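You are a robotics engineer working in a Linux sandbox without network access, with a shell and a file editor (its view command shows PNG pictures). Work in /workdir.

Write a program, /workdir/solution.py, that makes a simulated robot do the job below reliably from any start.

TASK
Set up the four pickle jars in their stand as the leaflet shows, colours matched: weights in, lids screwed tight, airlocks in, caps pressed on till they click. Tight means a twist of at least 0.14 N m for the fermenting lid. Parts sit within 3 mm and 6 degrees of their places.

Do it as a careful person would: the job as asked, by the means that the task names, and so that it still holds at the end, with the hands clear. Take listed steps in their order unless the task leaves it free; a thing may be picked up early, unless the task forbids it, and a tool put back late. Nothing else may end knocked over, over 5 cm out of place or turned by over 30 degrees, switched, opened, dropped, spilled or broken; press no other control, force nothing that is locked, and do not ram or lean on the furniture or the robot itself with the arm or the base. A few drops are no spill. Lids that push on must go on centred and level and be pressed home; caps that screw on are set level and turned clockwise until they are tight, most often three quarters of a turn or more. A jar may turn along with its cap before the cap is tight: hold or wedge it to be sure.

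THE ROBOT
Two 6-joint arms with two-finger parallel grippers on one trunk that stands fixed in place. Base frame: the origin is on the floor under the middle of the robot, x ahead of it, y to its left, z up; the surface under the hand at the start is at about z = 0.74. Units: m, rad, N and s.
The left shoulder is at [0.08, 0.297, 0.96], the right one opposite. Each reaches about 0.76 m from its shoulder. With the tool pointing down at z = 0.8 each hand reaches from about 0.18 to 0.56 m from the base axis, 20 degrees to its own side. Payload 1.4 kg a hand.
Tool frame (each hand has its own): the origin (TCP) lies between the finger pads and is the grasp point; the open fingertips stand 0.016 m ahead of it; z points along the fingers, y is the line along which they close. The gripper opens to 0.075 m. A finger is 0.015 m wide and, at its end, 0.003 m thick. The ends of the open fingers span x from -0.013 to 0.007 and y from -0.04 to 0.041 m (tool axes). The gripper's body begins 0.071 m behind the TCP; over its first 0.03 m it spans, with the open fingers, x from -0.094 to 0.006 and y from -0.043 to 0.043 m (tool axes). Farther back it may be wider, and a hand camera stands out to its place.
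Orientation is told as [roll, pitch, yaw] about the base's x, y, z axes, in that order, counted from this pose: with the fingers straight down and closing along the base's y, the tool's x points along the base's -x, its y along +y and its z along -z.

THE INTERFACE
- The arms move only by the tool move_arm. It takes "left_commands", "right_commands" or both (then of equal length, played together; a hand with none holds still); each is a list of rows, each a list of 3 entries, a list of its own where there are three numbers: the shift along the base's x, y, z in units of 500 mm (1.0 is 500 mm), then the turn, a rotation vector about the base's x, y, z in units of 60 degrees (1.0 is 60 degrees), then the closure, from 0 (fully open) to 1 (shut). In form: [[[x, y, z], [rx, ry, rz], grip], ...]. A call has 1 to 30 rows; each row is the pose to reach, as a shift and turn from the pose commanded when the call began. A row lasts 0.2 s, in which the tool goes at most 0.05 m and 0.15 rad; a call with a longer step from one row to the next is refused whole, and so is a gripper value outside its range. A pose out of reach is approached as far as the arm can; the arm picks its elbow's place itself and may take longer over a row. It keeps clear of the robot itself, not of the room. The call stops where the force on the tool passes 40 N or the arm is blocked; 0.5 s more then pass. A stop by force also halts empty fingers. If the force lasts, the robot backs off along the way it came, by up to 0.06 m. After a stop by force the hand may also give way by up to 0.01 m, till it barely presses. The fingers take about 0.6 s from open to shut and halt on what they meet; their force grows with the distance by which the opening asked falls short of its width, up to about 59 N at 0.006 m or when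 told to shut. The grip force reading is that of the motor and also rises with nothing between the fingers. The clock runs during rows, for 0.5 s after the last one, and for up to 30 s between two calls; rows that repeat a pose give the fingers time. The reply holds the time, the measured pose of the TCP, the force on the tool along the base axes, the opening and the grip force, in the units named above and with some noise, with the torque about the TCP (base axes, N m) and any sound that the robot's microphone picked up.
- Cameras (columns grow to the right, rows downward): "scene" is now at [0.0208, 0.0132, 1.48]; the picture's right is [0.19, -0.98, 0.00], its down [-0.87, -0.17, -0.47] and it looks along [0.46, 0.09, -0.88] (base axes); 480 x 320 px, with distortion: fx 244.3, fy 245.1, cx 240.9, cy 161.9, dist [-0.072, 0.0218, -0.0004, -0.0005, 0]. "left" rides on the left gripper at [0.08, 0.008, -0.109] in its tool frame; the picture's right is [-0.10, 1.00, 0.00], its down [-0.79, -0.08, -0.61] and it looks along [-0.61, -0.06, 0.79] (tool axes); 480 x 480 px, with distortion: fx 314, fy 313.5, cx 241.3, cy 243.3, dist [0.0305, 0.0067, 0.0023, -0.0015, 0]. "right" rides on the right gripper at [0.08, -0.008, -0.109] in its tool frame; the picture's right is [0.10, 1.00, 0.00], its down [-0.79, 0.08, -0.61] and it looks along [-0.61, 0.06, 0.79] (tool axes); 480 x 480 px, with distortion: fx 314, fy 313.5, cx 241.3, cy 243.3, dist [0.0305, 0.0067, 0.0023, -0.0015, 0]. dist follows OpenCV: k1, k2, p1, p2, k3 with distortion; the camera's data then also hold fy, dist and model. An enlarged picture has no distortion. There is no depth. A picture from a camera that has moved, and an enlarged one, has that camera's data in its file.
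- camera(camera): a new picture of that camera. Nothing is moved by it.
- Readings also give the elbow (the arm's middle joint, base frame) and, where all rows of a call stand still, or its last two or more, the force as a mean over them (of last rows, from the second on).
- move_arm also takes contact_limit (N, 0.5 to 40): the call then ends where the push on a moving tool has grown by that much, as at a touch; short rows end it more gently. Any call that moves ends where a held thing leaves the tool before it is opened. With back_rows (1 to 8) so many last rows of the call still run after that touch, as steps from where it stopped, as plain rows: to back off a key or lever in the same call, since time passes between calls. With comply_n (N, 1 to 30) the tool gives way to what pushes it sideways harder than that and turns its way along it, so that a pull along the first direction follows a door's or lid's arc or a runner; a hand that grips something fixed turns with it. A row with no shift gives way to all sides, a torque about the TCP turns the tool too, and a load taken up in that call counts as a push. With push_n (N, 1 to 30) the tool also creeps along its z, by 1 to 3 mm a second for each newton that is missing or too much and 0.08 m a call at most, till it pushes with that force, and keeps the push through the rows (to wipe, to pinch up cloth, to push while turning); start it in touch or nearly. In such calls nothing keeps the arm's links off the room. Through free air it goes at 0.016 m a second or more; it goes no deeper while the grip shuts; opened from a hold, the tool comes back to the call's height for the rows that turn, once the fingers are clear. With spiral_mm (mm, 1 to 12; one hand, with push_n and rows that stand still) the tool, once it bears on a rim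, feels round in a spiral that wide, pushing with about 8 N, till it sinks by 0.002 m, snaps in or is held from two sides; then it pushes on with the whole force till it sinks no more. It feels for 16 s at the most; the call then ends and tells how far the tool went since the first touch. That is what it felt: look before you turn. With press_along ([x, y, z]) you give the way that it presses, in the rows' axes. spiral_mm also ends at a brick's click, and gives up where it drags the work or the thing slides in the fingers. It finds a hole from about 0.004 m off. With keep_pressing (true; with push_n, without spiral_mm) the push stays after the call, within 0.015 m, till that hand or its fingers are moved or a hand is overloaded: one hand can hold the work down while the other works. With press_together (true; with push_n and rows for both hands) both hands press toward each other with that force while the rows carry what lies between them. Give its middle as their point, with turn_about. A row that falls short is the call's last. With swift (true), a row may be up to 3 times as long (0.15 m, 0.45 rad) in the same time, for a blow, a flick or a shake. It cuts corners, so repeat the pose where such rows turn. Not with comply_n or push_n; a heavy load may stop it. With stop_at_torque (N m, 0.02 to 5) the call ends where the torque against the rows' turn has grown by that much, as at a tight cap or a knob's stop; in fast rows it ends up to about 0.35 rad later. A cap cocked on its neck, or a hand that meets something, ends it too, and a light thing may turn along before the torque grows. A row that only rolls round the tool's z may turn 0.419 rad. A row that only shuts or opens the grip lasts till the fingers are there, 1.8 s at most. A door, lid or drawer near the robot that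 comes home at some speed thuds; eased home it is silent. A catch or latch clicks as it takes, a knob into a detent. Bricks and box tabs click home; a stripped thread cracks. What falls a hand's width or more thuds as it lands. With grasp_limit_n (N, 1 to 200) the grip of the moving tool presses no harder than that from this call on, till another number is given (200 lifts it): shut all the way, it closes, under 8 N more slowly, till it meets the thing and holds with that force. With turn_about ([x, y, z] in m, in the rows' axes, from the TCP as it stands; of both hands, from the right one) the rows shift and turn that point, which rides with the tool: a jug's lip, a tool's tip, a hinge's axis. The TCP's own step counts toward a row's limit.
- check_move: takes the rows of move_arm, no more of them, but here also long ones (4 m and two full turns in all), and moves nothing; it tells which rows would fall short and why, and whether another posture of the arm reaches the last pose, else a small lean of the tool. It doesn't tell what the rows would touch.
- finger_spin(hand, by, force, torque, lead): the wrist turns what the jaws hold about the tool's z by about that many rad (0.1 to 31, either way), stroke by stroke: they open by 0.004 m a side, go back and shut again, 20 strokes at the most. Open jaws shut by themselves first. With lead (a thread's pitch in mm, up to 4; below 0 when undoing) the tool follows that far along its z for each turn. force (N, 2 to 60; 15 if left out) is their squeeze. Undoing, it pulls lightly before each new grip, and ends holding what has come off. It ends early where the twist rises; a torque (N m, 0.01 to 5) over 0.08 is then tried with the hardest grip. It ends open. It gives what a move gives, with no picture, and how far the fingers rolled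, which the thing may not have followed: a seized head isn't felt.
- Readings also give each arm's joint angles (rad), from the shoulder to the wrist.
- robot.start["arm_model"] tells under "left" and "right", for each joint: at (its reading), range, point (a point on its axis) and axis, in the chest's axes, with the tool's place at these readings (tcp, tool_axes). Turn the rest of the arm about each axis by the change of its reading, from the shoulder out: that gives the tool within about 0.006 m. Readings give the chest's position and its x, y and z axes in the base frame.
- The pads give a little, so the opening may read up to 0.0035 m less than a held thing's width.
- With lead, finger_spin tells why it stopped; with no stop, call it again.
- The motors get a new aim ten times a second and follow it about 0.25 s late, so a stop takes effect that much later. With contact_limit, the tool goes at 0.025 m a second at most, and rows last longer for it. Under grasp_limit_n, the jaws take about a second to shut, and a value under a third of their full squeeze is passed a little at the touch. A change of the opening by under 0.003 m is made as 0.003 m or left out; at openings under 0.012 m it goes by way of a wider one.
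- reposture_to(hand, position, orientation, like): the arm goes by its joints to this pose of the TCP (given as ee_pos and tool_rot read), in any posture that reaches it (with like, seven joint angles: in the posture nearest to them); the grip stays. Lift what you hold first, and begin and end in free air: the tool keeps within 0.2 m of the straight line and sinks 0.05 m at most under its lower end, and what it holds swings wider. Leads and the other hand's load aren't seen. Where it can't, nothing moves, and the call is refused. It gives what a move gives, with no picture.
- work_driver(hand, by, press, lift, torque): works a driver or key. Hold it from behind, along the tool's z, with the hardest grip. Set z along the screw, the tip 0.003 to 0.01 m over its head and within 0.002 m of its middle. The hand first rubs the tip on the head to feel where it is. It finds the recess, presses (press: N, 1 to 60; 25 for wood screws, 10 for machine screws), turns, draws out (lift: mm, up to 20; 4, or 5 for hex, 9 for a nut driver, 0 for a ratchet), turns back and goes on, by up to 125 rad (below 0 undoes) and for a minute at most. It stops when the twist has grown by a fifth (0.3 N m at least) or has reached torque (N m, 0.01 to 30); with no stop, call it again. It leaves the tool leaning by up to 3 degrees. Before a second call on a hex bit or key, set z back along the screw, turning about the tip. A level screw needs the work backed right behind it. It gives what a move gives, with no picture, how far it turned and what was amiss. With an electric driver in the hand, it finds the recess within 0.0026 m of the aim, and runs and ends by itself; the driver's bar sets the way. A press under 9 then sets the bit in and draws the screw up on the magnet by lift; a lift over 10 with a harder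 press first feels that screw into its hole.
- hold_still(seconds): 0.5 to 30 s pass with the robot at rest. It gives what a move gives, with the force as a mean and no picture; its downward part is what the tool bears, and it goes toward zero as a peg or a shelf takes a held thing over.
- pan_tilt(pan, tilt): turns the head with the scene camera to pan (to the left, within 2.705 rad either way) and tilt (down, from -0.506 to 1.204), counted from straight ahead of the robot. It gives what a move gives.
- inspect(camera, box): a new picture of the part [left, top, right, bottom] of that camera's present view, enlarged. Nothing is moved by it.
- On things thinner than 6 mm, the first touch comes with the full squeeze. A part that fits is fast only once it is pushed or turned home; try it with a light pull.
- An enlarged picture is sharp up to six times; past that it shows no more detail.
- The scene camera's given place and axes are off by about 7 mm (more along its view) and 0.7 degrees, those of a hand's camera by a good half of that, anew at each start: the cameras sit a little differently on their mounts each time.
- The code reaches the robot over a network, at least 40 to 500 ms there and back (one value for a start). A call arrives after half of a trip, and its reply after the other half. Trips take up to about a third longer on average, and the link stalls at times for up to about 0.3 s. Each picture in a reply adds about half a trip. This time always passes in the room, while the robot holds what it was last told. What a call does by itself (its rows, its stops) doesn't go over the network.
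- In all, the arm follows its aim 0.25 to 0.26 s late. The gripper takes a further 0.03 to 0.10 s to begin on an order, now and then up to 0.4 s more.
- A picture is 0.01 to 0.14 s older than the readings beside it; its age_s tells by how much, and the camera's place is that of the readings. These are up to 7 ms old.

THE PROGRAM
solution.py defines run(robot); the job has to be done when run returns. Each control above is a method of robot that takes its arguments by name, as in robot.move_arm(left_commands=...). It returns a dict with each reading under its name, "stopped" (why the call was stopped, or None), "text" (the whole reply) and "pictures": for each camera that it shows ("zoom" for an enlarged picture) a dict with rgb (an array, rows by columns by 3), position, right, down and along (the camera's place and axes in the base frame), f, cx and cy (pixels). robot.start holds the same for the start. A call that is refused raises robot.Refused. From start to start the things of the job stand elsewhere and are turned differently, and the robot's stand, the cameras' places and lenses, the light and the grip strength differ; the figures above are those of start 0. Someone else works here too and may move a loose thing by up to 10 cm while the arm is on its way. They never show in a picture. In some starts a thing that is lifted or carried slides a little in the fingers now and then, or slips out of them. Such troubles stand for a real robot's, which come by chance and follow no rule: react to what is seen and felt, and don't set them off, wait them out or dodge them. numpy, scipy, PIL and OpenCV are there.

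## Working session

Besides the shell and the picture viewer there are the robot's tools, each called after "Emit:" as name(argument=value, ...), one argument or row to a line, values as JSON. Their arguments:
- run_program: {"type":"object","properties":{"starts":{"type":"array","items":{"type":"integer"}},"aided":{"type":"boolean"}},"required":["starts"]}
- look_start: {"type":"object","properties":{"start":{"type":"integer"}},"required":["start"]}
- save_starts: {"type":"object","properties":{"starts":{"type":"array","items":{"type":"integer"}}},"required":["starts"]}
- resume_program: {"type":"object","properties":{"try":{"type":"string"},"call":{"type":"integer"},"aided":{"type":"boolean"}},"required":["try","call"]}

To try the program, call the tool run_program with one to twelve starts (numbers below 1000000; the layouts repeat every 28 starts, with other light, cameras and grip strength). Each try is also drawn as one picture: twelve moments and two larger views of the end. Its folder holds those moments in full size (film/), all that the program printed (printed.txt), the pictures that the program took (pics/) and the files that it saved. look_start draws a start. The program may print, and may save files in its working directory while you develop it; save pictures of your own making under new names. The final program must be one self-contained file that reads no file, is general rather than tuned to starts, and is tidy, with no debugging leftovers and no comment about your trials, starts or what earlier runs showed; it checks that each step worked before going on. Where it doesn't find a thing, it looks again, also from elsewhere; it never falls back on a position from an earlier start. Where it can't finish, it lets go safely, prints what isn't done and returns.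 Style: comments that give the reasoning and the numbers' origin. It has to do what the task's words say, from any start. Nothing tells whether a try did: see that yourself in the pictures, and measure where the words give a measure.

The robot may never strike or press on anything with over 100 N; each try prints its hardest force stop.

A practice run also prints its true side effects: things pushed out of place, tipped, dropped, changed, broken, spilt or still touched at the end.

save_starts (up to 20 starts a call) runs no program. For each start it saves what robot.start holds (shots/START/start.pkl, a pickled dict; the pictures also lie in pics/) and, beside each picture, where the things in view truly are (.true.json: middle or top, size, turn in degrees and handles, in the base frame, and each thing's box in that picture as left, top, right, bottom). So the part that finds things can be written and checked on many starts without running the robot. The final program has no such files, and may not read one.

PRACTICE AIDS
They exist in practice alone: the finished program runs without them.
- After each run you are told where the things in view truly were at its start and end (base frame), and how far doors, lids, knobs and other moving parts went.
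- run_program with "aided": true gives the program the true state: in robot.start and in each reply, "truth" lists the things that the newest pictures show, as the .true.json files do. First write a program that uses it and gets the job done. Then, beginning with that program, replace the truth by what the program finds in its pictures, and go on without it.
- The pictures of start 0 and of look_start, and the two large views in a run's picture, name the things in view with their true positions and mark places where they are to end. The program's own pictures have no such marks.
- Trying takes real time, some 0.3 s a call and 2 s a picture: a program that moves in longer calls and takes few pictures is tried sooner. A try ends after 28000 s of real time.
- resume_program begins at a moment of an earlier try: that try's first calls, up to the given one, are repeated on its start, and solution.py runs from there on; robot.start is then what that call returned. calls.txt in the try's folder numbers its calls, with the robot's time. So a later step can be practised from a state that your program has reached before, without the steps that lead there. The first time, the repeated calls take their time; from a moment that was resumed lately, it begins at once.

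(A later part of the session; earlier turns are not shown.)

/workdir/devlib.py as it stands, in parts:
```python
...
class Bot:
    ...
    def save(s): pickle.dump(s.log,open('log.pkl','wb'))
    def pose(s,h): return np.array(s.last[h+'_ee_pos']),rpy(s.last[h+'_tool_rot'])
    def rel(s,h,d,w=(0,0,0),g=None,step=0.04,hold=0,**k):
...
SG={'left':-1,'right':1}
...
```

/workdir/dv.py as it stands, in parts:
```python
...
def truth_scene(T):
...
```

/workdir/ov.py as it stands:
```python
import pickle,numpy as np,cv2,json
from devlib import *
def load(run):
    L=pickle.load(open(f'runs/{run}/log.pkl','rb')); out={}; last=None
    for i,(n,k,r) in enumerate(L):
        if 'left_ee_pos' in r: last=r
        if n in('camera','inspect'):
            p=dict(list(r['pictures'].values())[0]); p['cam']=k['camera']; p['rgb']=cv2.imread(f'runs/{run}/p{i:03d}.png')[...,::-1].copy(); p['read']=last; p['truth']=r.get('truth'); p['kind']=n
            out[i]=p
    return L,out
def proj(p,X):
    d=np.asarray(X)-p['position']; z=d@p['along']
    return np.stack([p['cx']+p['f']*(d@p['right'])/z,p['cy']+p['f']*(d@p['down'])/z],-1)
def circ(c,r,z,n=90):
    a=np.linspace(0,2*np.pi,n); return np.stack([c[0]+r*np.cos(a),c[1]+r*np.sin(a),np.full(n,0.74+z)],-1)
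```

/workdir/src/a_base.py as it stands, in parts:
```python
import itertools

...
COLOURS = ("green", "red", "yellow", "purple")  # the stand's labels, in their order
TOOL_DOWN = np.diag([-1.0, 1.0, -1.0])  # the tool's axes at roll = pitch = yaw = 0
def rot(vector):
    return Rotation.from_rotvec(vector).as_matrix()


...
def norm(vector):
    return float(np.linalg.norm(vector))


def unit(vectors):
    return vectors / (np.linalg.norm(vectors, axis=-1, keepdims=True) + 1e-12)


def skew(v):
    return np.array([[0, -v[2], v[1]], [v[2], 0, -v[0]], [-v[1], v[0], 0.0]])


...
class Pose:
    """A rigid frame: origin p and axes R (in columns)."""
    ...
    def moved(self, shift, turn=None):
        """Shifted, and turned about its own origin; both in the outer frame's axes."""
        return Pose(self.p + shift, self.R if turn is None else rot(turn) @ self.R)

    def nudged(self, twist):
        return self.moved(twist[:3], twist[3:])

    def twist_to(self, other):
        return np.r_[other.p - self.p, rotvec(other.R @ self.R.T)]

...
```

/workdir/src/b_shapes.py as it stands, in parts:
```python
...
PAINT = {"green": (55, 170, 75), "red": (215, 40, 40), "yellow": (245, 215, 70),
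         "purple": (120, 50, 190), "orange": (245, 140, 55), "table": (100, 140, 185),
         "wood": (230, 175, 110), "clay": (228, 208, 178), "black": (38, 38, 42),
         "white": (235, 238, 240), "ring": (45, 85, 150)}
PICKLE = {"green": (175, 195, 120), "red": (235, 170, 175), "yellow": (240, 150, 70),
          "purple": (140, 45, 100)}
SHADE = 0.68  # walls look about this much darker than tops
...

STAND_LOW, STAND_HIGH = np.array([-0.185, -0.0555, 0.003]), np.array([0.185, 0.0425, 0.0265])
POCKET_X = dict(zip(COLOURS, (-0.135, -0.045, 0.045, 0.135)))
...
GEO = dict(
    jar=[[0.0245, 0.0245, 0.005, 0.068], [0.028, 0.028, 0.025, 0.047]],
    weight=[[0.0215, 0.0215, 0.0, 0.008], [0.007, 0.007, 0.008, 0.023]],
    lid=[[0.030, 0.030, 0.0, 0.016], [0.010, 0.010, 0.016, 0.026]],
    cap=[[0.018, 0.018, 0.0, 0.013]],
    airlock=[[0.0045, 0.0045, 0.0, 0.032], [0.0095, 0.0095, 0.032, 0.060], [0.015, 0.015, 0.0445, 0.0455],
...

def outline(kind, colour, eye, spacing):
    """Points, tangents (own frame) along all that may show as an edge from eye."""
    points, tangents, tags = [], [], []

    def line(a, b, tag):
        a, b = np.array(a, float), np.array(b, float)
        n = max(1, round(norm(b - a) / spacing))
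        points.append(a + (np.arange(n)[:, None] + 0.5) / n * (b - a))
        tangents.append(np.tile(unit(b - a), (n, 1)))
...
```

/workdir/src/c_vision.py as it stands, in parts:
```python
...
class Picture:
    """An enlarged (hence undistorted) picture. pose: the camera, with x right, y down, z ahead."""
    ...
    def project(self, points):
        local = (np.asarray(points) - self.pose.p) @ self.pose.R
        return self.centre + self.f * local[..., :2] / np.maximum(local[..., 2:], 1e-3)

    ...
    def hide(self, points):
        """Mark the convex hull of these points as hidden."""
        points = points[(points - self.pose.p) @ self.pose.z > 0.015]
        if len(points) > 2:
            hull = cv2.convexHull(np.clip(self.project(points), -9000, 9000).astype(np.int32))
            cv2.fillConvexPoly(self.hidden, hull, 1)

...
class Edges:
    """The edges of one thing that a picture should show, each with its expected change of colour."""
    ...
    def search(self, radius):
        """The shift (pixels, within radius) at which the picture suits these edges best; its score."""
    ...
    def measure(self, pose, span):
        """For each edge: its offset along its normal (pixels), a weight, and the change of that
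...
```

View /workdir/tmp/a.png

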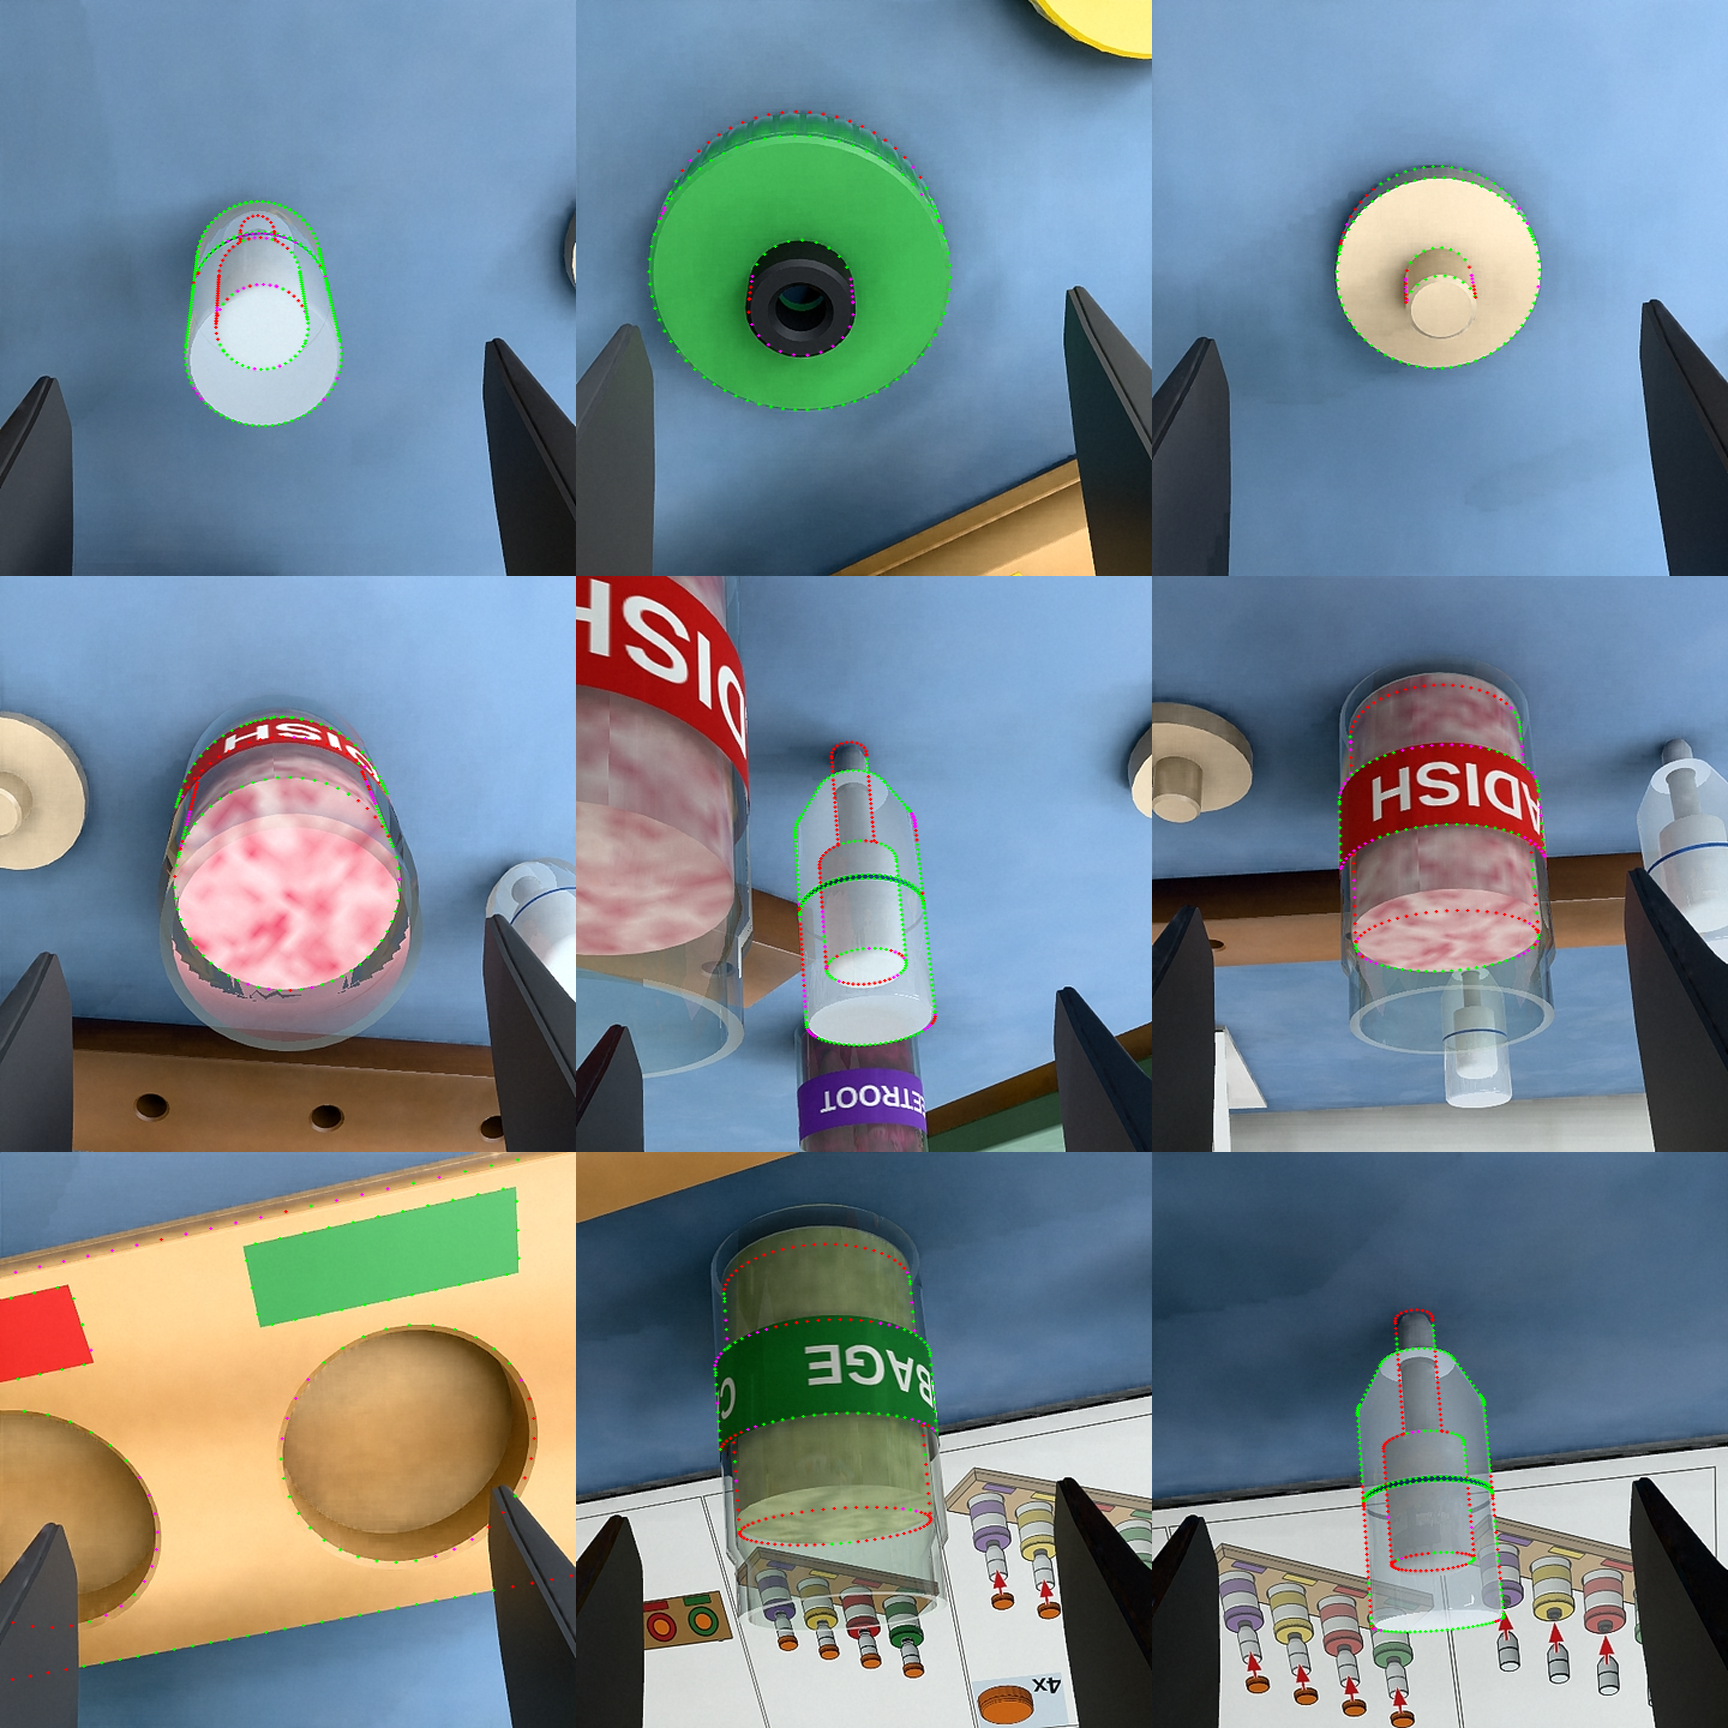

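```bash
cd /workdir; cat > ba.py <<'E'
from dv import *
import scipy.sparse as sp, scipy.sparse.linalg as sl
def tool_of(r,h): return Pose(r[h+'_ee_pos'],Rotation.from_euler('xyz',r[h+'_tool_rot']).as_matrix()@TOOL_DOWN)
def mask(p,tool,w,m=0.003):
    for s in (1,-1):
        pts=[(x,s*y,0.017+m) for x in (-0.008-m,0.008+m) for y in (w/2-m,w/2+0.003+m)]+[(x,s*y,-0.06) for x in (-0.052-m,0.007+m) for y in (w/2-m,w/2+0.024+m)]
        p.hide(tool(pts))
    p.hide(tool([(x,y,z) for x in (-0.094,-0.0) for y in (-0.07,0.07) for z in (-0.1,-0.062+m)]))
GEO['jar']=[[0.0245,0.0245,0.003,0.065],[0.028,0.028,0.026,0.048]]
runs=sys.argv[1:]
data=[]
for run in runs:
    L,P=ov.load(run)
    objs={}
    for i,p in P.items():
        p['T']=[]
        for t in p['truth']: 
            if t['tilt']: continue
            objs.setdefault((t['name'],tuple(t['centre'][:2])),[t,i,i])[2]=i
    O=[]
    sp0=Picture(P[4]|{}) if False else Picture(P[4])
    for t,i0,i1 in objs.values():
        k,c,ps=truth_scene([t])[0]
        if k=='lid':
            u=sp0.project(ps.p+[0,0.02,0.016]).astype(int); col=sp0.rgb[u[1],u[0]].astype(float)
            c=min(COLOURS,key=lambda c:norm(unit(np.array(PAINT[c],float))-unit(col)))
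        O.append([k,c,ps,ps.p.copy(),i0,i1])
    # a thing that was moved counts only while it was listed
    for o in O:
        if not(o[0]=='jar' and sum(x[0]=='jar' and x[1]==o[1] for x in O)>1): o[4],o[5]=0,999
    pics=[]
    for i,d in P.items():
        if d['kind']!='inspect': continue
        p=Picture(d); p.cam=d['cam']; p.i=i; p.read=d['read']
        if p.cam!='scene': mask(p,tool_of(d['read'],p.cam),0.075)
        pics.append(p)
    data.append((run,O,pics))
# initial camera poses from per-thing fits
def init(p,O):
    for rad,sg in ((40,[0.008]*3+[0.06]*3),(10,[0.008]*3+[0.06]*3)):
        H=np.diag(1/np.array(sg)**2); rows=[]
        for j,(k,c,ps,_,i0,i1) in enumerate(O):
            if not i0<=p.i<=i1: continue
            f=Fit(p,k,c,ps,[(o[0],o[1],o[2]) for o in O if o[2] is not ps],np.diag([0.01]*3+[0.04]*3)**2,rad)
            if f.count<30 or f.score<0.45: continue
            Lm=f.information; F=np.diag([0.001]*3+[0.03]*3)**2; Lm=Lm@np.linalg.inv(np.eye(6)+F@Lm)
            J=-np.block([[EYE,-skew(ps.p-p.pose.p)],[0*EYE,EYE]])
            rows.append((J,Lm,ps.twist_to(f.pose)))
        x=np.zeros(6); x0=p.told.twist_to(p.pose)
        for it in range(10):
            A=H.copy(); b=-H@x0
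            for J,Lm,r in rows:
                e=r-J@x; w=1/(1+(e@Lm@e)/(200 if it<3 else 10)) if it else 1; A+=w*J.T@Lm@J; b+=w*J.T@Lm@r
            x=np.linalg.solve(A,b)
        p.pose=p.pose.nudged(x)
    return len(rows)
for run,O,pics in data:
    for p in pics:
        if p.cam=='scene' and p is not pics[1]: continue
        p.n=init(p,O)
    for p in pics:
        if p.cam=='scene': p.pose=pics[1].pose
pickle.dump([(r,[(k,c,ps.p,ps.R,t,a,b) for k,c,ps,t,a,b in O],[(p.i,p.pose.p,p.pose.R) for p in pics]) for r,O,pics in data],open('tmp/init.pkl','wb'))
for it,span in enumerate((5,4,3,2,2,2)):
    idx={}
    def I(key,n):
        if key not in idx: idx[key]=(sum(v[1] for v in idx.values()),n)
        return np.arange(n)+idx[key][0]
    Rr,Cc,Vv,B=[],[],[],[]; row=0; stats={}
    def add(cols,J,r,w):
        global row
        n=len(r); Rr.append(np.repeat(np.arange(n)+row,J.shape[1])); Cc.append(np.broadcast_to(cols,J.shape).ravel()); Vv.append((J*w[:,None]).ravel()); B.append(r*w); row+=n
    for run,O,pics in data:
        for p in pics:
            ck=(run,'scene') if p.cam=='scene' else (run,p.i); p.tot=0; p.res=[]
            for j,(k,c,ps,t,i0,i1) in enumerate(O):
                if not i0<=p.i<=i1: continue
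                e=Edges(p,k,c,ps,[(o[0],o[1],o[2]) for o in O if o[2] is not ps])
                if len(e)<15 or e.search(2.5)[1]<0.3: continue
                off,w,S=e.measure(ps,span*max(1,p.f/norm(ps.p-p.pose.p)/1000)); w=np.sqrt(w/(1+(off/(0.3*span))**2))
                p.tot+=(w>0.4).sum(); p.res+=list(off[w>0.4])
                Jc=-S@np.block([[EYE,-skew(ps.p-p.pose.p)],[0*EYE,EYE]])
                Jf=(e.normals*(e.pixels-p.centre)).sum(1)[:,None]
                lum=np.sign(e.change[:,:1])
                base=np.c_[Jc,S[:,[0,1,5]],Jf,lum]; cols=np.r_[I(ck,6),I((run,'o',j),3),I((run,p.cam,'f'),1),I((run,p.cam,'bias'),1)]
                for tag in set(map(tuple,e.tags)):
                    m=(e.tags==tag).all(1); Sl=S[m,:3]@ps.R; pt=e.points[m]
                    if k=='stand':
                        if tag[0]==2:
                            cx=np.round((pt[:,0]-0.045)/0.09)*0.09+0.045; rad=unit(np.c_[pt[:,0]-cx,pt[:,1],0*cx]); G=np.c_[(Sl*rad).sum(1),Sl[:,2]]
                        else: G=np.c_[Sl[:,0 if tag[1]%2==0 else 1],Sl[:,2]]
                        gc=np.r_[I(('g',k,tag),1),I(('g',k,'z'),1)]
                    else:
                        rad=unit(pt*[1,1,0]); G=np.c_[(Sl*rad).sum(1),Sl[:,2]]; gc=I(('g',k,tag),2)
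                    add(np.r_[cols,gc],np.c_[base[m],G],off[m],w[m])
                    s=stats.setdefault((k,tag),[0,0,0]); s[0]+=m.sum(); s[1]+=(w[m]>0.5).sum(); s[2]+=(off[m][w[m]>0.5]**2).sum()
    dd={r:(O,pics) for r,O,pics in data}
    for key,(s,n) in list(idx.items()):
        c=np.arange(n)+s
        if key[0]=='g': sg=np.full(n,2e-4 if it>2 else 5e-4); r=np.zeros(n)
        elif key[1]=='o': o=dd[key[0]][0][key[2]]; sg=np.array([1e-4,1e-4,0.01 if o[0]=='stand' else 1e-6]); r=np.r_[(o[3]-o[2].p)[:2],0]
        elif key[-1]=='f': sg=np.array([0.003]); r=np.zeros(1)
        elif key[-1]=='bias': sg=np.array([0.3]); r=np.zeros(1)
        else: sg=np.array([0.005]*3+[0.03]*3); r=np.zeros(6)
        add(c,np.eye(n),r,1/sg)
    A=sp.csr_matrix((np.concatenate(Vv),(np.concatenate(Rr),np.concatenate(Cc)))); b=np.concatenate(B)
    H=(A.T@A).toarray(); x=np.linalg.solve(H,A.T@b); g=lambda k:x[I(k,0) if False else np.arange(idx[k][1])+idx[k][0]]
    for run,O,pics in data:
        for p in pics:
            ck=(run,'scene') if p.cam=='scene' else (run,p.i)
            if ck in idx: p.pose=p.pose.nudged(g(ck))
        for j,o in enumerate(O):
            if (run,'o',j) in idx: d=g((run,'o',j)); o[2]=o[2].moved([d[0],d[1],0],[0,0,d[2]])
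    for k in GEO:
        for i,s in enumerate(GEO[k]):
            if k!='jar' or it>3: continue
            for e in (0,1):
                if ('g',k,(i,e)) in idx: d=g(('g',k,(i,e))); s[2+e]+=d[1]
    print(it,np.sqrt(np.mean(b**2)),np.array(GEO['jar']).ravel(),flush=True)
for key in sorted([k for k in idx if k[0]=='g'],key=str):
    s=stats.get(key[1:],[1,1,0]); print(key[1],tuple(map(str,key[2])),np.round(g(key)*1e3,2),s[0],round(s[1]/s[0],2),round(np.sqrt(s[2]/max(s[1],1)),2))
for key in idx:
    if key[-1] in('f','bias'): print(key,g(key))
out=[]
for run,O,pics in data:
    print(run,'scene err',pics[1].told.twist_to(pics[1].pose)*[1e3,1e3,1e3,57,57,57])
    for p in pics:
        if p.cam!='scene' and (run,p.i) in idx:
            c=np.arange(6)+idx[(run,p.i)][0]
            out.append(dict(run=run,h=p.cam,i=p.i,told=(p.told.p,p.told.R),true=(p.pose.p,p.pose.R),H=H[np.ix_(c,c)],read=p.read,tot=p.tot,rms=np.sqrt(np.mean(np.square(p.res)))))
pickle.dump(out,open('tmp/poses.pkl','wb'))
E
time python3 ba.py 007_start0 007_start9 007_start23
```

```text
0 0.8096767067277163 [0.0245 0.0245 0.0017 0.0681 0.028  0.028  0.0287 0.051 ]
1 0.6081408031323181 [0.0245 0.0245 0.0013 0.0692 0.028  0.028  0.0295 0.0532]
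2 0.48095771589473363 [0.0245 0.0245 0.0013 0.0695 0.028  0.028  0.0297 0.0534]
3 0.36541832383120865 [0.0245 0.0245 0.0013 0.0696 0.028  0.028  0.0298 0.0535]
4 0.36337093900857353 [0.0245 0.0245 0.0013 0.0696 0.028  0.028  0.0298 0.0535]
5 0.361927035077969 [0.0245 0.0245 0.0013 0.0696 0.028  0.028  0.0298 0.0535]
airlock ('0', '0') [-0.34  0.41] 975 0.19 0.58
airlock ('0', '2') [ 0.05 -0.  ] 2534 0.08 0.38
airlock ('1', '0') [ 0.06 -0.03] 1739 0.37 0.39
airlock ('1', '1') [-0.16  0.01] 3246 0.59 0.46
airlock ('1', '2') [0.05 0.  ] 3007 0.44 0.45
airlock ('2', '0') [ 0.   -0.66] 2677 0.48 0.57
airlock ('2', '1') [-0.13  0.87] 2645 0.56 0.71
airlock ('3', '0') [-0.04 -0.43] 957 0.93 0.45
airlock ('3', '1') [-0.13  0.43] 1656 0.84 0.46
airlock ('3', '2') [-0.09  0.05] 1134 0.92 0.36
airlock ('4', '0') [-0.13  0.43] 1656 0.84 0.46
airlock ('4', '1') [-0.44 -0.64] 2692 0.52 0.66
airlock ('4', '2') [-0.11  0.  ] 5508 0.76 0.41
cap ('0', '0') [-0.16  0.39] 980 0.91 0.55
cap ('0', '1') [-0.05 -0.88] 1878 0.77 0.56
cap ('0', '2') [ 0.13 -0.  ] 432 0.95 0.38
jar ('0', '0') [-0.06 -0.04] 3631 0.53 0.45
jar ('0', '1') [0.48 0.03] 6165 0.59 0.57
jar ('0', '2') [ 0.26 -0.  ] 3820 0.34 0.5
jar ('1', '0') [0.18 0.02] 3881 0.81 0.39
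jar ('1', '1') [-0.05  0.04] 3348 0.7 0.37
jar ('1', '2') [ 0.1 -0. ] 1764 0.6 0.48
lid ('0', '0') [-0.19  0.06] 2358 0.92 0.44
lid ('0', '1') [-0.09 -0.7 ] 4924 0.72 0.63
lid ('0', '2') [0.13 0.  ] 817 0.83 0.41
lid ('1', '0') [0.21 0.17] 902 0.98 0.33
lid ('1', '1') [ 0.12 -0.79] 903 0.69 0.57
lid ('1', '2') [0.3 0. ] 568 0.95 0.44
stand ('z',) [-0.37] 1 1.0 0.0
stand ('0', '0') [0.02] 946 0.9 0.39
stand ('0', '1') [-0.46] 3908 0.59 0.61
stand ('0', '2') [0.01] 1231 0.91 0.4
stand ('0', '3') [-0.39] 4403 0.93 0.47
stand ('1', '0') [-0.06] 643 0.86 0.37
stand ('1', '1') [-0.57] 2343 0.65 0.62
stand ('1', '2') [0.04] 638 0.84 0.38
stand ('1', '3') [-0.43] 2404 0.68 0.66
stand ('2', '0') [-0.13] 8682 0.64 0.55
weight ('0', '0') [0.14 1.39] 3267 0.47 0.64
weight ('0', '1') [0.05 0.5 ] 6625 0.94 0.43
weight ('0', '2') [0.17 0.  ] 828 0.64 0.47
weight ('1', '0') [-0.03  0.4 ] 1168 0.77 0.52
weight ('1', '1') [-0.09 -0.67] 1314 0.69 0.58
weight ('1', '2') [-0.11 -0.  ] 1343 0.4 0.49
('007_start0', 'scene', 'f') [0.0011]
('007_start0', 'scene', 'bias') [-0.0771]
('007_start0', 'right', 'f') [0.0008]
('007_start0', 'right', 'bias') [-0.1073]
('007_start0', 'left', 'f') [0.0007]
('007_start0', 'left', 'bias') [-0.0354]
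('007_start9', 'scene', 'f') [-0.0013]
('007_start9', 'scene', 'bias') [0.0205]
('007_start9', 'right', 'f') [0.0014]
('007_start9', 'right', 'bias') [-0.0304]
('007_start9', 'left', 'f') [0.0006]
('007_start9', 'left', 'bias') [-0.028]
('007_start23', 'scene', 'f') [0.0014]
('007_start23', 'scene', 'bias') [-0.0478]
('007_start23', 'right', 'f') [0.0003]
('007_start23', 'right', 'bias') [-0.1733]
('007_start23', 'left', 'f') [0.0009]
('007_start23', 'left', 'bias') [-0.0833]
007_start0 scene err [-5.5875  0.69   -8.4019 -1.209   0.2287  0.1898]
007_start9 scene err [13.3602  2.1187 -6.1455  0.8655  0.0974  0.474 ]
007_start23 scene err [-1.2285  6.4508  6.9778 -0.1588  0.3828  0.2734]
real	0m35.017s
user	0m34.077s
sys	0m1.338s
```

```bash
cd /workdir; python3 - <<'E'
import re
s=open('src/b_shapes.py').read()
a=s.index('STAND_LOW, STAND'); b=s.index('def outline')
s=s[:a]+'''STAND_LOW, STAND_HIGH = np.array([-0.185, -0.056, 0.003]), np.array([0.185, 0.042, 0.0261])
POCKET_X = dict(zip(COLOURS, (-0.135, -0.045, 0.045, 0.135)))
POCKET_R = 0.0291
LABEL_Y, LABEL_HALF = -0.0435, (0.027, 0.008)


@functools.lru_cache(None)
def solids(kind, colour):
    """A round thing as cone frusta: (lower radius, upper radius, lower z, upper z, wall colour,
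    end colour or None for a sleeve, how much it hides)."""
    def bevelled(r, z0, z1, paint):
        paint = np.array(paint, float)
        return [(r, r, z0, z1 - 0.0008, SHADE * paint, paint, 1), (r, r - 0.0008, z1 - 0.0008, z1, paint, paint, 1)]

    if kind == "jar":  # the glass hardly shows; the pickles and the band do
        pickle = np.array(PICKLE[colour], float)
        return [(0.0245, 0.0249, 0.0015, 0.0697, SHADE * pickle, pickle, 1),
                (0.0281, 0.0281, 0.0298, 0.0536, 0.8 * np.array(PAINT[colour]), None, 1)]
    if kind == "weight":
        clay = np.array(PAINT["clay"], float)
        return [(0.0216, 0.0216, 0.001, 0.0085, SHADE * clay, clay, 1)] + bevelled(0.007, 0.0085, 0.023, clay)
    if kind == "lid":
        return bevelled(0.030, 0.0, 0.016, PAINT[colour]) + bevelled(0.0102, 0.016, 0.026, PAINT["black"])
    if kind == "cap":
        return bevelled(0.018, 0.0003, 0.0129, PAINT["orange"])
    white = np.array(PAINT["white"], float)  # an airlock: stem, inner bell, blue ring, clear shell
    return [(0.0044, 0.0044, 0.0004, 0.0116, 0.65 * white, 0.65 * white, 1),
            (0.0095, 0.0095, 0.032, 0.060, 0.85 * white, white, 1),
            (0.015, 0.015, 0.0444, 0.0457, np.array(PAINT["ring"], float), None, 1),
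            (0.009, 0.0149, 0.0116, 0.0234, 0.9 * white, None, 0.35),
            (0.0149, 0.0148, 0.0234, 0.0736, 0.9 * white, white, 0.35)]


'''+s[b:]
open('src/b_shapes.py','w').write(s)
s=open('src/a_base.py').read().replace('import itertools','import functools\nimport itertools'); open('src/a_base.py','w').write(s)
s=open('dv.py').read().replace('0.0065','0.007'); open('dv.py','w').write(s)
s=open('ba.py').read()
s=re.sub(r"GEO\['jar'\]=.*\n","GEO={}\n",s).replace(",np.array(GEO['jar']).ravel()","")
open('ba.py','w').write(s)
E
python3 ba.py 007_start0 007_start9 007_start23 | grep -v "'f'\|bias" | awk '{printf "%s | ", $0} NR%3==0{print ""}'
cat > am.py <<'E'
from dv import *
from devlib import SG
def chain(h,q):
    s=SG[h]; ax=[np.array(a,float) for a in ([0,0,s],[0,1,0],[0,1,0],[0,1,0],[-s,0,0],[0,0,-s])]
    pt=np.array([[0.06,0,0.92],[0.08,0,0.96],[0.08,0,1.224],[0.325,0,1.284],[0.325,0,1.21],[0.325,0,1.1747]])+[0,-0.3*s,0]
    d=q-np.array([0,0,1,1,1,0])*np.pi/2; T=Pose(); P=[];A=[];Ts=[]
    for i in range(6):
        P.append(T(pt[i]));A.append(T.R@ax[i]); R=rot(ax[i]*d[i]); T=T@Pose(pt[i]-R@pt[i],R); Ts.append(T)
    com=np.array([[0.08,0,0.95],[0.08,0,1.092],[0.2,0,1.278],[0.33,0,1.23],[0.325,0,1.2],[0.32,0,1.13]])+[0,-0.3*s,0]; m=[0.1,1.47,0.98,0.47,0.4,0.6]
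    C=[Ts[i](com[i]) for i in range(6)]
    tau=np.array([sum(A[i]@np.cross(C[j]-P[i],[0,0,-9.81*m[j]]) for j in range(i,6)) for i in range(6)])
    return T@Pose([0.281,-0.3*s,1.0437],TOOL_DOWN),np.array(P),np.array(A),tau
def load():
  D=[d for d in pickle.load(open('tmp/poses.pkl','rb')) if d['tot']>250 and d['rms']<0.7]
  logs={}
  for d in D:
    h=d['h']; q=np.delete(d['read'][h+'_joint angles'],2); d['q']=q
    L=logs.setdefault(d['run'],pickle.load(open(f"runs/{d['run']}/log.pkl",'rb')))
    j=d['i']-2
    while 'left_ee_pos' not in L[j][2]: j-=1
    d['dq']=q-np.delete(L[j][2][h+'_joint angles'],2)
    d['tool'],d['P'],d['A'],d['tau']=chain(h,q); told=Pose(*d['told']); d['e']=told.twist_to(Pose(*d['true']))
    d['J']=np.vstack([np.cross(d['A'],told.p-d['P']).T,d['A'].T]); d['M']=np.kron(np.eye(2),told.R)
  return D
if __name__=='__main__':
  D=load(); print(len(D))
  U=np.array([1e3]*3+[57.3]*3)
  for key in sorted(set((d['run'],d['h']) for d in D)):
    S=[d for d in D if (d['run'],d['h'])==key]
    print(key,len(S),'raw rms',np.sqrt(np.mean([d['e']**2 for d in S],0))*U)
    for name,feat,sg in [('mount',lambda d:d['M'],[0.004]*3+[0.007]*3),
        ('+off',lambda d:np.c_[d['M'],d['J']],[0.004]*3+[0.007]*3+[0.03]*6),
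        ('+comp',lambda d:np.c_[d['M'],d['J'],d['J']*d['tau']],[0.004]*3+[0.007]*3+[0.03]*6+[0.01]*6),
        ('+sign',lambda d:np.c_[d['M'],d['J'],d['J']*d['tau'],d['J']*np.sign(d['dq'])],[0.004]*3+[0.007]*3+[0.03]*6+[0.01]*6+[0.01]*6),
        ('+sgtau',lambda d:np.c_[d['M'],d['J'],d['J']*d['tau'],d['J']*np.sign(d['dq']),d['J']*np.tanh(d['tau']/0.05)],[0.004]*3+[0.007]*3+[0.03]*6+[0.01]*6+[0.01]*12),
        ]:
        W=1/np.array([0.0005]*3+[0.002]*3)
        A=np.vstack([feat(d)*W[:,None] for d in S]+[np.diag(1/np.array(sg))]); b=np.r_[np.concatenate([d['e']*W for d in S]),np.zeros(len(sg))]
        x=np.linalg.lstsq(A,b,rcond=None)[0]
        r=np.array([d['e']-feat(d)@x for d in S]); print('  ',name,np.round(np.sqrt((r**2).mean(0))*U,2))
    print(np.round(np.r_[x[:6]*U,x[6:]*57.3].reshape(-1,6),2))
E
python3 am.py
```

```text
0 0.6932281972994698 | 1 0.48413905774953625 | 2 0.4116901366740745 | 
3 0.3266230266825011 | 4 0.32768304614794413 | 5 0.32646441825415107 | 
airlock ('0', '0') [-0.07  0.18] 944 0.23 0.39 | airlock ('0', '1') [0.03 0.  ] 740 0.0 0.62 | airlock ('0', '2') [ 0.08 -0.  ] 1297 0.06 0.36 | 
airlock ('1', '0') [ 0.07 -0.01] 1717 0.33 0.38 | airlock ('1', '1') [-0.16  0.04] 3244 0.59 0.46 | airlock ('1', '2') [0.05 0.  ] 2990 0.44 0.45 | 
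airlock ('2', '0') [ 0.11 -0.42] 2654 0.48 0.52 | airlock ('2', '1') [-0.1   0.79] 2520 0.62 0.69 | airlock ('3', '0') [-0.15 -0.2 ] 1025 0.94 0.34 | 
airlock ('3', '1') [-0.01  0.33] 1557 0.86 0.37 | airlock ('3', '2') [-0.15  0.07] 1245 0.9 0.33 | airlock ('4', '0') [-0.01  0.33] 1557 0.86 0.37 | 
airlock ('4', '1') [-0.27 -0.26] 2677 0.8 0.52 | airlock ('4', '2') [-0. -0.] 5399 0.74 0.4 | cap ('0', '0') [-0.13  0.21] 982 0.94 0.47 | 
cap ('0', '1') [-0.04 -0.24] 1700 0.83 0.38 | cap ('0', '2') [0.14 0.  ] 389 0.96 0.4 | cap ('1', '0') [-0.04 -0.24] 1700 0.83 0.38 | 
cap ('1', '1') [-0.09 -0.13] 289 1.0 0.23 | jar ('0', '0') [-0.07 -0.13] 3606 0.52 0.45 | jar ('0', '1') [0.2 0. ] 6228 0.75 0.48 | 
jar ('0', '2') [ 0.24 -0.  ] 3756 0.36 0.49 | jar ('1', '0') [0.13 0.1 ] 3872 0.83 0.38 | jar ('1', '1') [-0.09  0.06] 3340 0.69 0.39 | 
jar ('1', '2') [0.05 0.  ] 1759 0.61 0.48 | lid ('0', '0') [-0.2  0.1] 2357 0.91 0.48 | lid ('0', '1') [-0.09 -0.05] 4409 0.92 0.42 | 
lid ('0', '2') [0.13 0.  ] 799 0.82 0.39 | lid ('1', '0') [-0.09 -0.05] 4409 0.92 0.42 | lid ('1', '1') [-0.2  -0.09] 865 0.94 0.43 | 
lid ('2', '0') [0.05 0.24] 928 1.0 0.37 | lid ('2', '1') [ 0.08 -0.35] 775 0.94 0.42 | lid ('2', '2') [ 0.15 -0.  ] 441 0.99 0.33 | 
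lid ('3', '0') [ 0.08 -0.35] 775 0.94 0.42 | lid ('3', '1') [-0.15 -0.28] 278 0.61 0.58 | stand ('z',) [-0.06] 1 1.0 0.0 | 
stand ('0', '0') [-0.] 949 0.93 0.45 | stand ('0', '1') [-0.07] 3910 0.78 0.38 | stand ('0', '2') [-0.02] 1234 0.91 0.41 | 
stand ('0', '3') [-0.01] 4413 0.96 0.27 | stand ('1', '0') [-0.08] 643 0.84 0.52 | stand ('1', '1') [-0.19] 2349 0.81 0.4 | 
stand ('1', '2') [0.01] 638 0.81 0.52 | stand ('1', '3') [-0.04] 2406 0.77 0.47 | stand ('2', '0') [-0.1] 8696 0.8 0.56 | 
weight ('0', '0') [0.1  0.75] 3290 0.66 0.58 | weight ('0', '1') [-0.04  0.16] 6677 0.95 0.34 | weight ('0', '2') [ 0.1 -0. ] 792 0.67 0.47 | 
weight ('1', '0') [0.01 0.17] 1169 0.78 0.42 | weight ('1', '1') [-0.1  -0.26] 1120 0.84 0.45 | weight ('1', '2') [-0.11 -0.  ] 1200 0.41 0.48 | 
weight ('2', '0') [-0.1  -0.26] 1120 0.84 0.45 | weight ('2', '1') [-0.12 -0.16] 212 0.98 0.24 | 007_start0 scene err [-5.7582  0.8172 -8.1404 -1.2162  0.2243  0.1862] | 
007_start9 scene err [13.4587  2.1067 -6.2884  0.8675  0.0988  0.4705] | 007_start23 scene err [-1.2171  6.2543  7.204  -0.1478  0.3885  0.2801] | 90
('007_start0', 'left') 16 raw rms [4.421  4.958  5.3425 2.7516 2.6316 2.031 ]
   mount [2.35 3.68 3.14 1.6  1.44 0.45]
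   +off [2.75 3.81 1.85 0.31 0.17 0.15]
   +comp [2.69 3.85 1.25 0.33 0.21 0.15]
   +sign [2.21 3.39 1.18 0.31 0.22 0.24]
   +sgtau [2.21 3.38 1.18 0.3  0.21 0.24]
[[ 3.23  3.92  2.16  0.61  0.29 -0.08]
 [ 0.85  1.74 -4.79  2.5   2.71  2.12]
 [-0.   -0.07  0.73 -0.45  0.32  0.01]
 [-0.34  0.06  0.14  0.11 -0.22 -0.05]
 [-0.    0.19 -0.53  0.14 -0.25  0.2 ]]
('007_start0', 'right') 15 raw rms [14.6969  4.8763  3.9982  1.0127  4.0788  0.3722]
   mount [3.99 4.42 3.36 1.68 1.66 0.18]
   +off [2.03 2.99 3.77 0.43 0.27 0.17]
   +comp [1.64 2.82 1.94 0.34 0.41 0.18]
   +sign [1.59 2.72 1.93 0.33 0.38 0.21]
   +sgtau [1.53 2.78 1.9  0.27 0.39 0.22]
[[ 3.77 -6.79 -7.47 -0.66 -0.44 -0.32]
 [ 0.99 -5.05  6.74 -3.55  0.9   0.25]
 [ 0.    0.28 -0.94  2.03 -0.66 -0.  ]
 [ 0.09  0.12  0.07  0.08 -0.03 -0.09]
 [ 0.   -0.56  0.75  0.23  0.45 -0.05]]
('007_start23', 'left') 15 raw rms [4.0406 4.9364 6.1407 2.3788 1.1827 0.6028]
   mount [1.34 1.74 2.14 0.66 1.23 0.29]
   +off [1.54 1.84 2.12 0.3  0.28 0.17]
   +comp [1.3  1.88 1.13 0.25 0.21 0.17]
   +sign [1.05 1.69 1.01 0.25 0.19 0.22]
   +sgtau [1.04 1.69 1.02 0.25 0.19 0.22]
[[ 0.26 -7.75  0.61 -0.17 -0.11 -0.09]
 [-0.81 -1.56  0.41 -1.12 -2.47 -0.51]
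 [-0.    0.1   0.03  1.15  0.57 -0.01]
 [ 0.07 -0.02 -0.26 -0.03 -0.13 -0.09]
 [ 0.   -0.17  0.05  0.04  0.08 -0.17]]
('007_start23', 'right') 16 raw rms [1.2881 1.8961 4.4064 1.416  0.9428 0.3879]
   mount [1.47 1.52 1.03 0.67 0.54 0.18]
   +off [0.72 1.24 0.67 0.26 0.16 0.14]
   +comp [0.57 1.2  0.54 0.25 0.1  0.14]
   +sign [0.48 0.77 0.52 0.24 0.08 0.11]
   +sgtau [0.49 0.76 0.49 0.23 0.09 0.1 ]
[[ 3.27 -4.83  4.05 -0.25  0.06 -0.12]
 [-0.21  0.37 -2.31  1.77  0.66 -0.66]
 [ 0.    0.02  0.34  0.16 -1.18  0.  ]
 [-0.17 -0.05  0.08  0.07 -0.04  0.03]
 [ 0.    0.04 -0.26  0.05  0.21  0.01]]
('007_start9', 'left') 13 raw rms [4.0599 3.7229 4.2903 1.5445 1.5772 2.8728]
   mount [2.3  3.48 1.47 1.41 0.78 0.23]
   +off [2.25 3.45 1.75 0.37 0.26 0.15]
   +comp [2.03 3.56 1.02 0.39 0.21 0.15]
   +sign [1.81 3.35 1.03 0.38 0.21 0.15]
   +sgtau [1.73 3.36 1.01 0.36 0.21 0.16]
[[-2.68  3.89 -2.55 -0.57 -0.34 -0.  ]
 [ 0.11  2.14 -4.36  2.44  0.41 -2.68]
 [ 0.   -0.06  0.64 -0.93 -0.67 -0.  ]
 [-0.25 -0.06  0.05  0.12  0.03 -0.09]
 [ 0.    0.24 -0.48  0.3   0.03 -0.08]]
('007_start9', 'right') 15 raw rms [5.6338 4.5872 4.7503 3.2048 2.7628 1.1113]
   mount [3.98 3.89 2.24 1.88 1.37 0.19]
   +off [2.23 3.7  3.08 0.37 0.26 0.15]
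   +comp [1.99 3.73 2.22 0.41 0.34 0.14]
   +sign [1.79 2.51 1.96 0.39 0.31 0.27]
   +sgtau [1.75 2.51 1.93 0.39 0.32 0.27]
[[-1.26  3.73  1.74  0.19 -0.25  0.03]
 [-0.72  2.54 -7.28  4.25  1.07 -0.09]
 [ 0.   -0.06  1.02 -0.45  0.12  0.01]
 [-0.34  0.29  0.65  0.36  0.04  0.04]
 [-0.    0.28 -0.81  0.25  0.12  0.16]]
```

```bash
cd /workdir; cat > am2.py <<'E'
from am import *
D=load(); U=np.array([1e3]*3+[57.3]*3)
def frames(d):
    h=d['h'];s=SG[h];q=d['q']; R1=rot(UP*s*q[0]); R2=R1@rot([0,q[1],0]); R3=R2@rot([0,q[2]-np.pi/2,0]); R4=R3@rot([0,q[3]-np.pi/2,0]); R5=R4@rot([-s*(q[4]-np.pi/2),0,0])
    return [EYE,R1,R2,R3,R4,R5]
def T(d): return np.vstack([np.hstack(frames(d)),np.zeros((3,18))])
def Q(d):
    P=np.vstack([d['P'][:1],d['P'][:5]]); c=d['told'][0]
    return np.hstack([np.vstack([-skew(c-p)@R,R]) for p,R in zip(P,frames(d))])
def Jt(d): # joint offsets acting on orientation only (about the TCP)
    return np.vstack([np.cross(d['A'],d['told'][0]-d['tool'].p).T,d['A'].T])
def Jp(d): return d['J']-Jt(d)
m=[0.003]*3+[0.006]*3
for key in sorted(set((d['run'],d['h']) for d in D)):
    S=[d for d in D if (d['run'],d['h'])==key]
    print(key,len(S))
    for name,feat,sg in [
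        ('off+links',lambda d:np.c_[d['M'],d['J'],d['J']*d['tau'],T(d)],m+[0.03]*6+[0.003]*6+[0.01]*18),
        ('off+links+axes',lambda d:np.c_[d['M'],d['J'],d['J']*d['tau'],T(d),Q(d)],m+[0.03]*6+[0.003]*6+[0.01]*18+[0.01]*18),
        ('split',lambda d:np.c_[d['M'],Jt(d),Jp(d),d['J']*d['tau']],m+[0.03]*6+[0.03]*6+[0.003]*6),
        ('split+base',lambda d:np.c_[d['M'],Jt(d),Jp(d),d['J']*d['tau'],T(d)[:,:3]],m+[0.03]*6+[0.03]*6+[0.003]*6+[0.005]*3),
        ]:
        W=1/np.array([0.0005]*3+[0.002]*3)
        A=np.vstack([feat(d)*W[:,None] for d in S]+[np.diag(1/np.array(sg))]); b=np.r_[np.concatenate([d['e']*W for d in S]),np.zeros(len(sg))]
        x=np.linalg.lstsq(A,b,rcond=None)[0]
        r=np.array([d['e']-feat(d)@x for d in S]); print('  ',name,np.round(np.sqrt((r**2).mean(0))*U,2))
        if name=='split': print(np.round(np.r_[x[:6]*U,x[6:]*57.3].reshape(-1,6),2))
E
python3 am2.py
```

```text
('007_start0', 'left') 16
   off+links [0.34 0.8  0.33 0.23 0.13 0.14]
   off+links+axes [0.35 0.74 0.26 0.07 0.08 0.12]
   split [2.22 3.53 1.39 0.26 0.16 0.15]
[[ 1.49  2.45  1.94  0.53  0.14 -0.07]
 [ 0.46 -0.64 -0.64 -0.64  2.69  1.81]
 [-0.24  0.54 -5.02  1.17  0.16 -0.28]
 [-0.   -0.02  0.91 -0.52  0.16  0.  ]]
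   split+base [0.39 0.78 0.38 0.22 0.14 0.15]
('007_start0', 'right') 15
   off+links [0.39 0.57 0.71 0.35 0.16 0.16]
   off+links+axes [0.25 0.44 0.19 0.07 0.06 0.13]
   split [1.18 2.75 1.82 0.33 0.26 0.16]
[[  2.23  -1.86 -10.87  -0.36  -0.01  -0.  ]
 [ -0.12  -0.71  -0.71  -0.71   1.04  -0.75]
 [  1.77  -2.6    4.13  -1.21   2.57   0.38]
 [  0.     0.17  -0.65   1.11   0.19   0.  ]]
   split+base [0.48 0.61 0.82 0.36 0.15 0.16]
('007_start23', 'left') 15
   off+links [0.25 0.6  0.79 0.27 0.14 0.17]
   off+links+axes [0.2  0.55 0.21 0.05 0.06 0.1 ]
   split [0.89 1.49 1.37 0.28 0.15 0.17]
[[ 0.04 -6.51  0.19  0.25 -0.12 -0.09]
 [-0.52 -0.21 -0.21 -0.21 -2.49 -0.22]
 [-0.14 -1.31  1.7  -0.01 -0.66 -0.08]
 [ 0.    0.13 -0.39  0.7   0.29 -0.  ]]
   split+base [0.29 0.58 0.93 0.28 0.14 0.17]
('007_start23', 'right') 16
   off+links [0.43 0.41 0.33 0.23 0.1  0.14]
   off+links+axes [0.41 0.45 0.35 0.1  0.09 0.1 ]
   split [0.53 1.17 0.46 0.23 0.1  0.14]
[[ 2.57 -6.14  4.17 -0.21 -0.02 -0.13]
 [-0.   -0.19 -0.19 -0.19  0.63 -0.47]
 [-0.35 -0.24 -2.11  1.03  0.48  0.57]
 [ 0.    0.02  0.38  0.23 -0.09 -0.  ]]
   split+base [0.47 0.47 0.45 0.23 0.1  0.14]
('007_start9', 'left') 13
   off+links [0.38 0.59 0.46 0.34 0.2  0.15]
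   off+links+axes [0.3  0.55 0.29 0.06 0.09 0.14]
   split [1.61 3.21 1.35 0.35 0.19 0.15]
[[-0.5  -0.55  1.19 -0.66 -0.26 -0.06]
 [ 0.56 -0.47 -0.47 -0.47  0.48 -2.29]
 [-1.29  0.   -4.41  1.23 -2.42  0.23]
 [ 0.   -0.    0.83 -0.23 -0.11 -0.  ]]
   split+base [0.36 0.53 0.55 0.34 0.19 0.15]
('007_start9', 'right') 15
   off+links [0.38 0.58 0.72 0.27 0.19 0.14]
   off+links+axes [0.33 0.49 0.51 0.15 0.13 0.13]
   split [1.1  3.45 1.61 0.28 0.2  0.14]
[[ 0.16  0.01  2.12  0.1  -0.47 -0.2 ]
 [ 0.57  0.11  0.11  0.11  1.14  1.21]
 [-0.21 -0.34 -3.08  0.5   2.5   0.16]
 [-0.   -0.01  0.75 -0.21  0.21  0.  ]]
   split+base [0.41 0.58 0.69 0.27 0.18 0.14]
```

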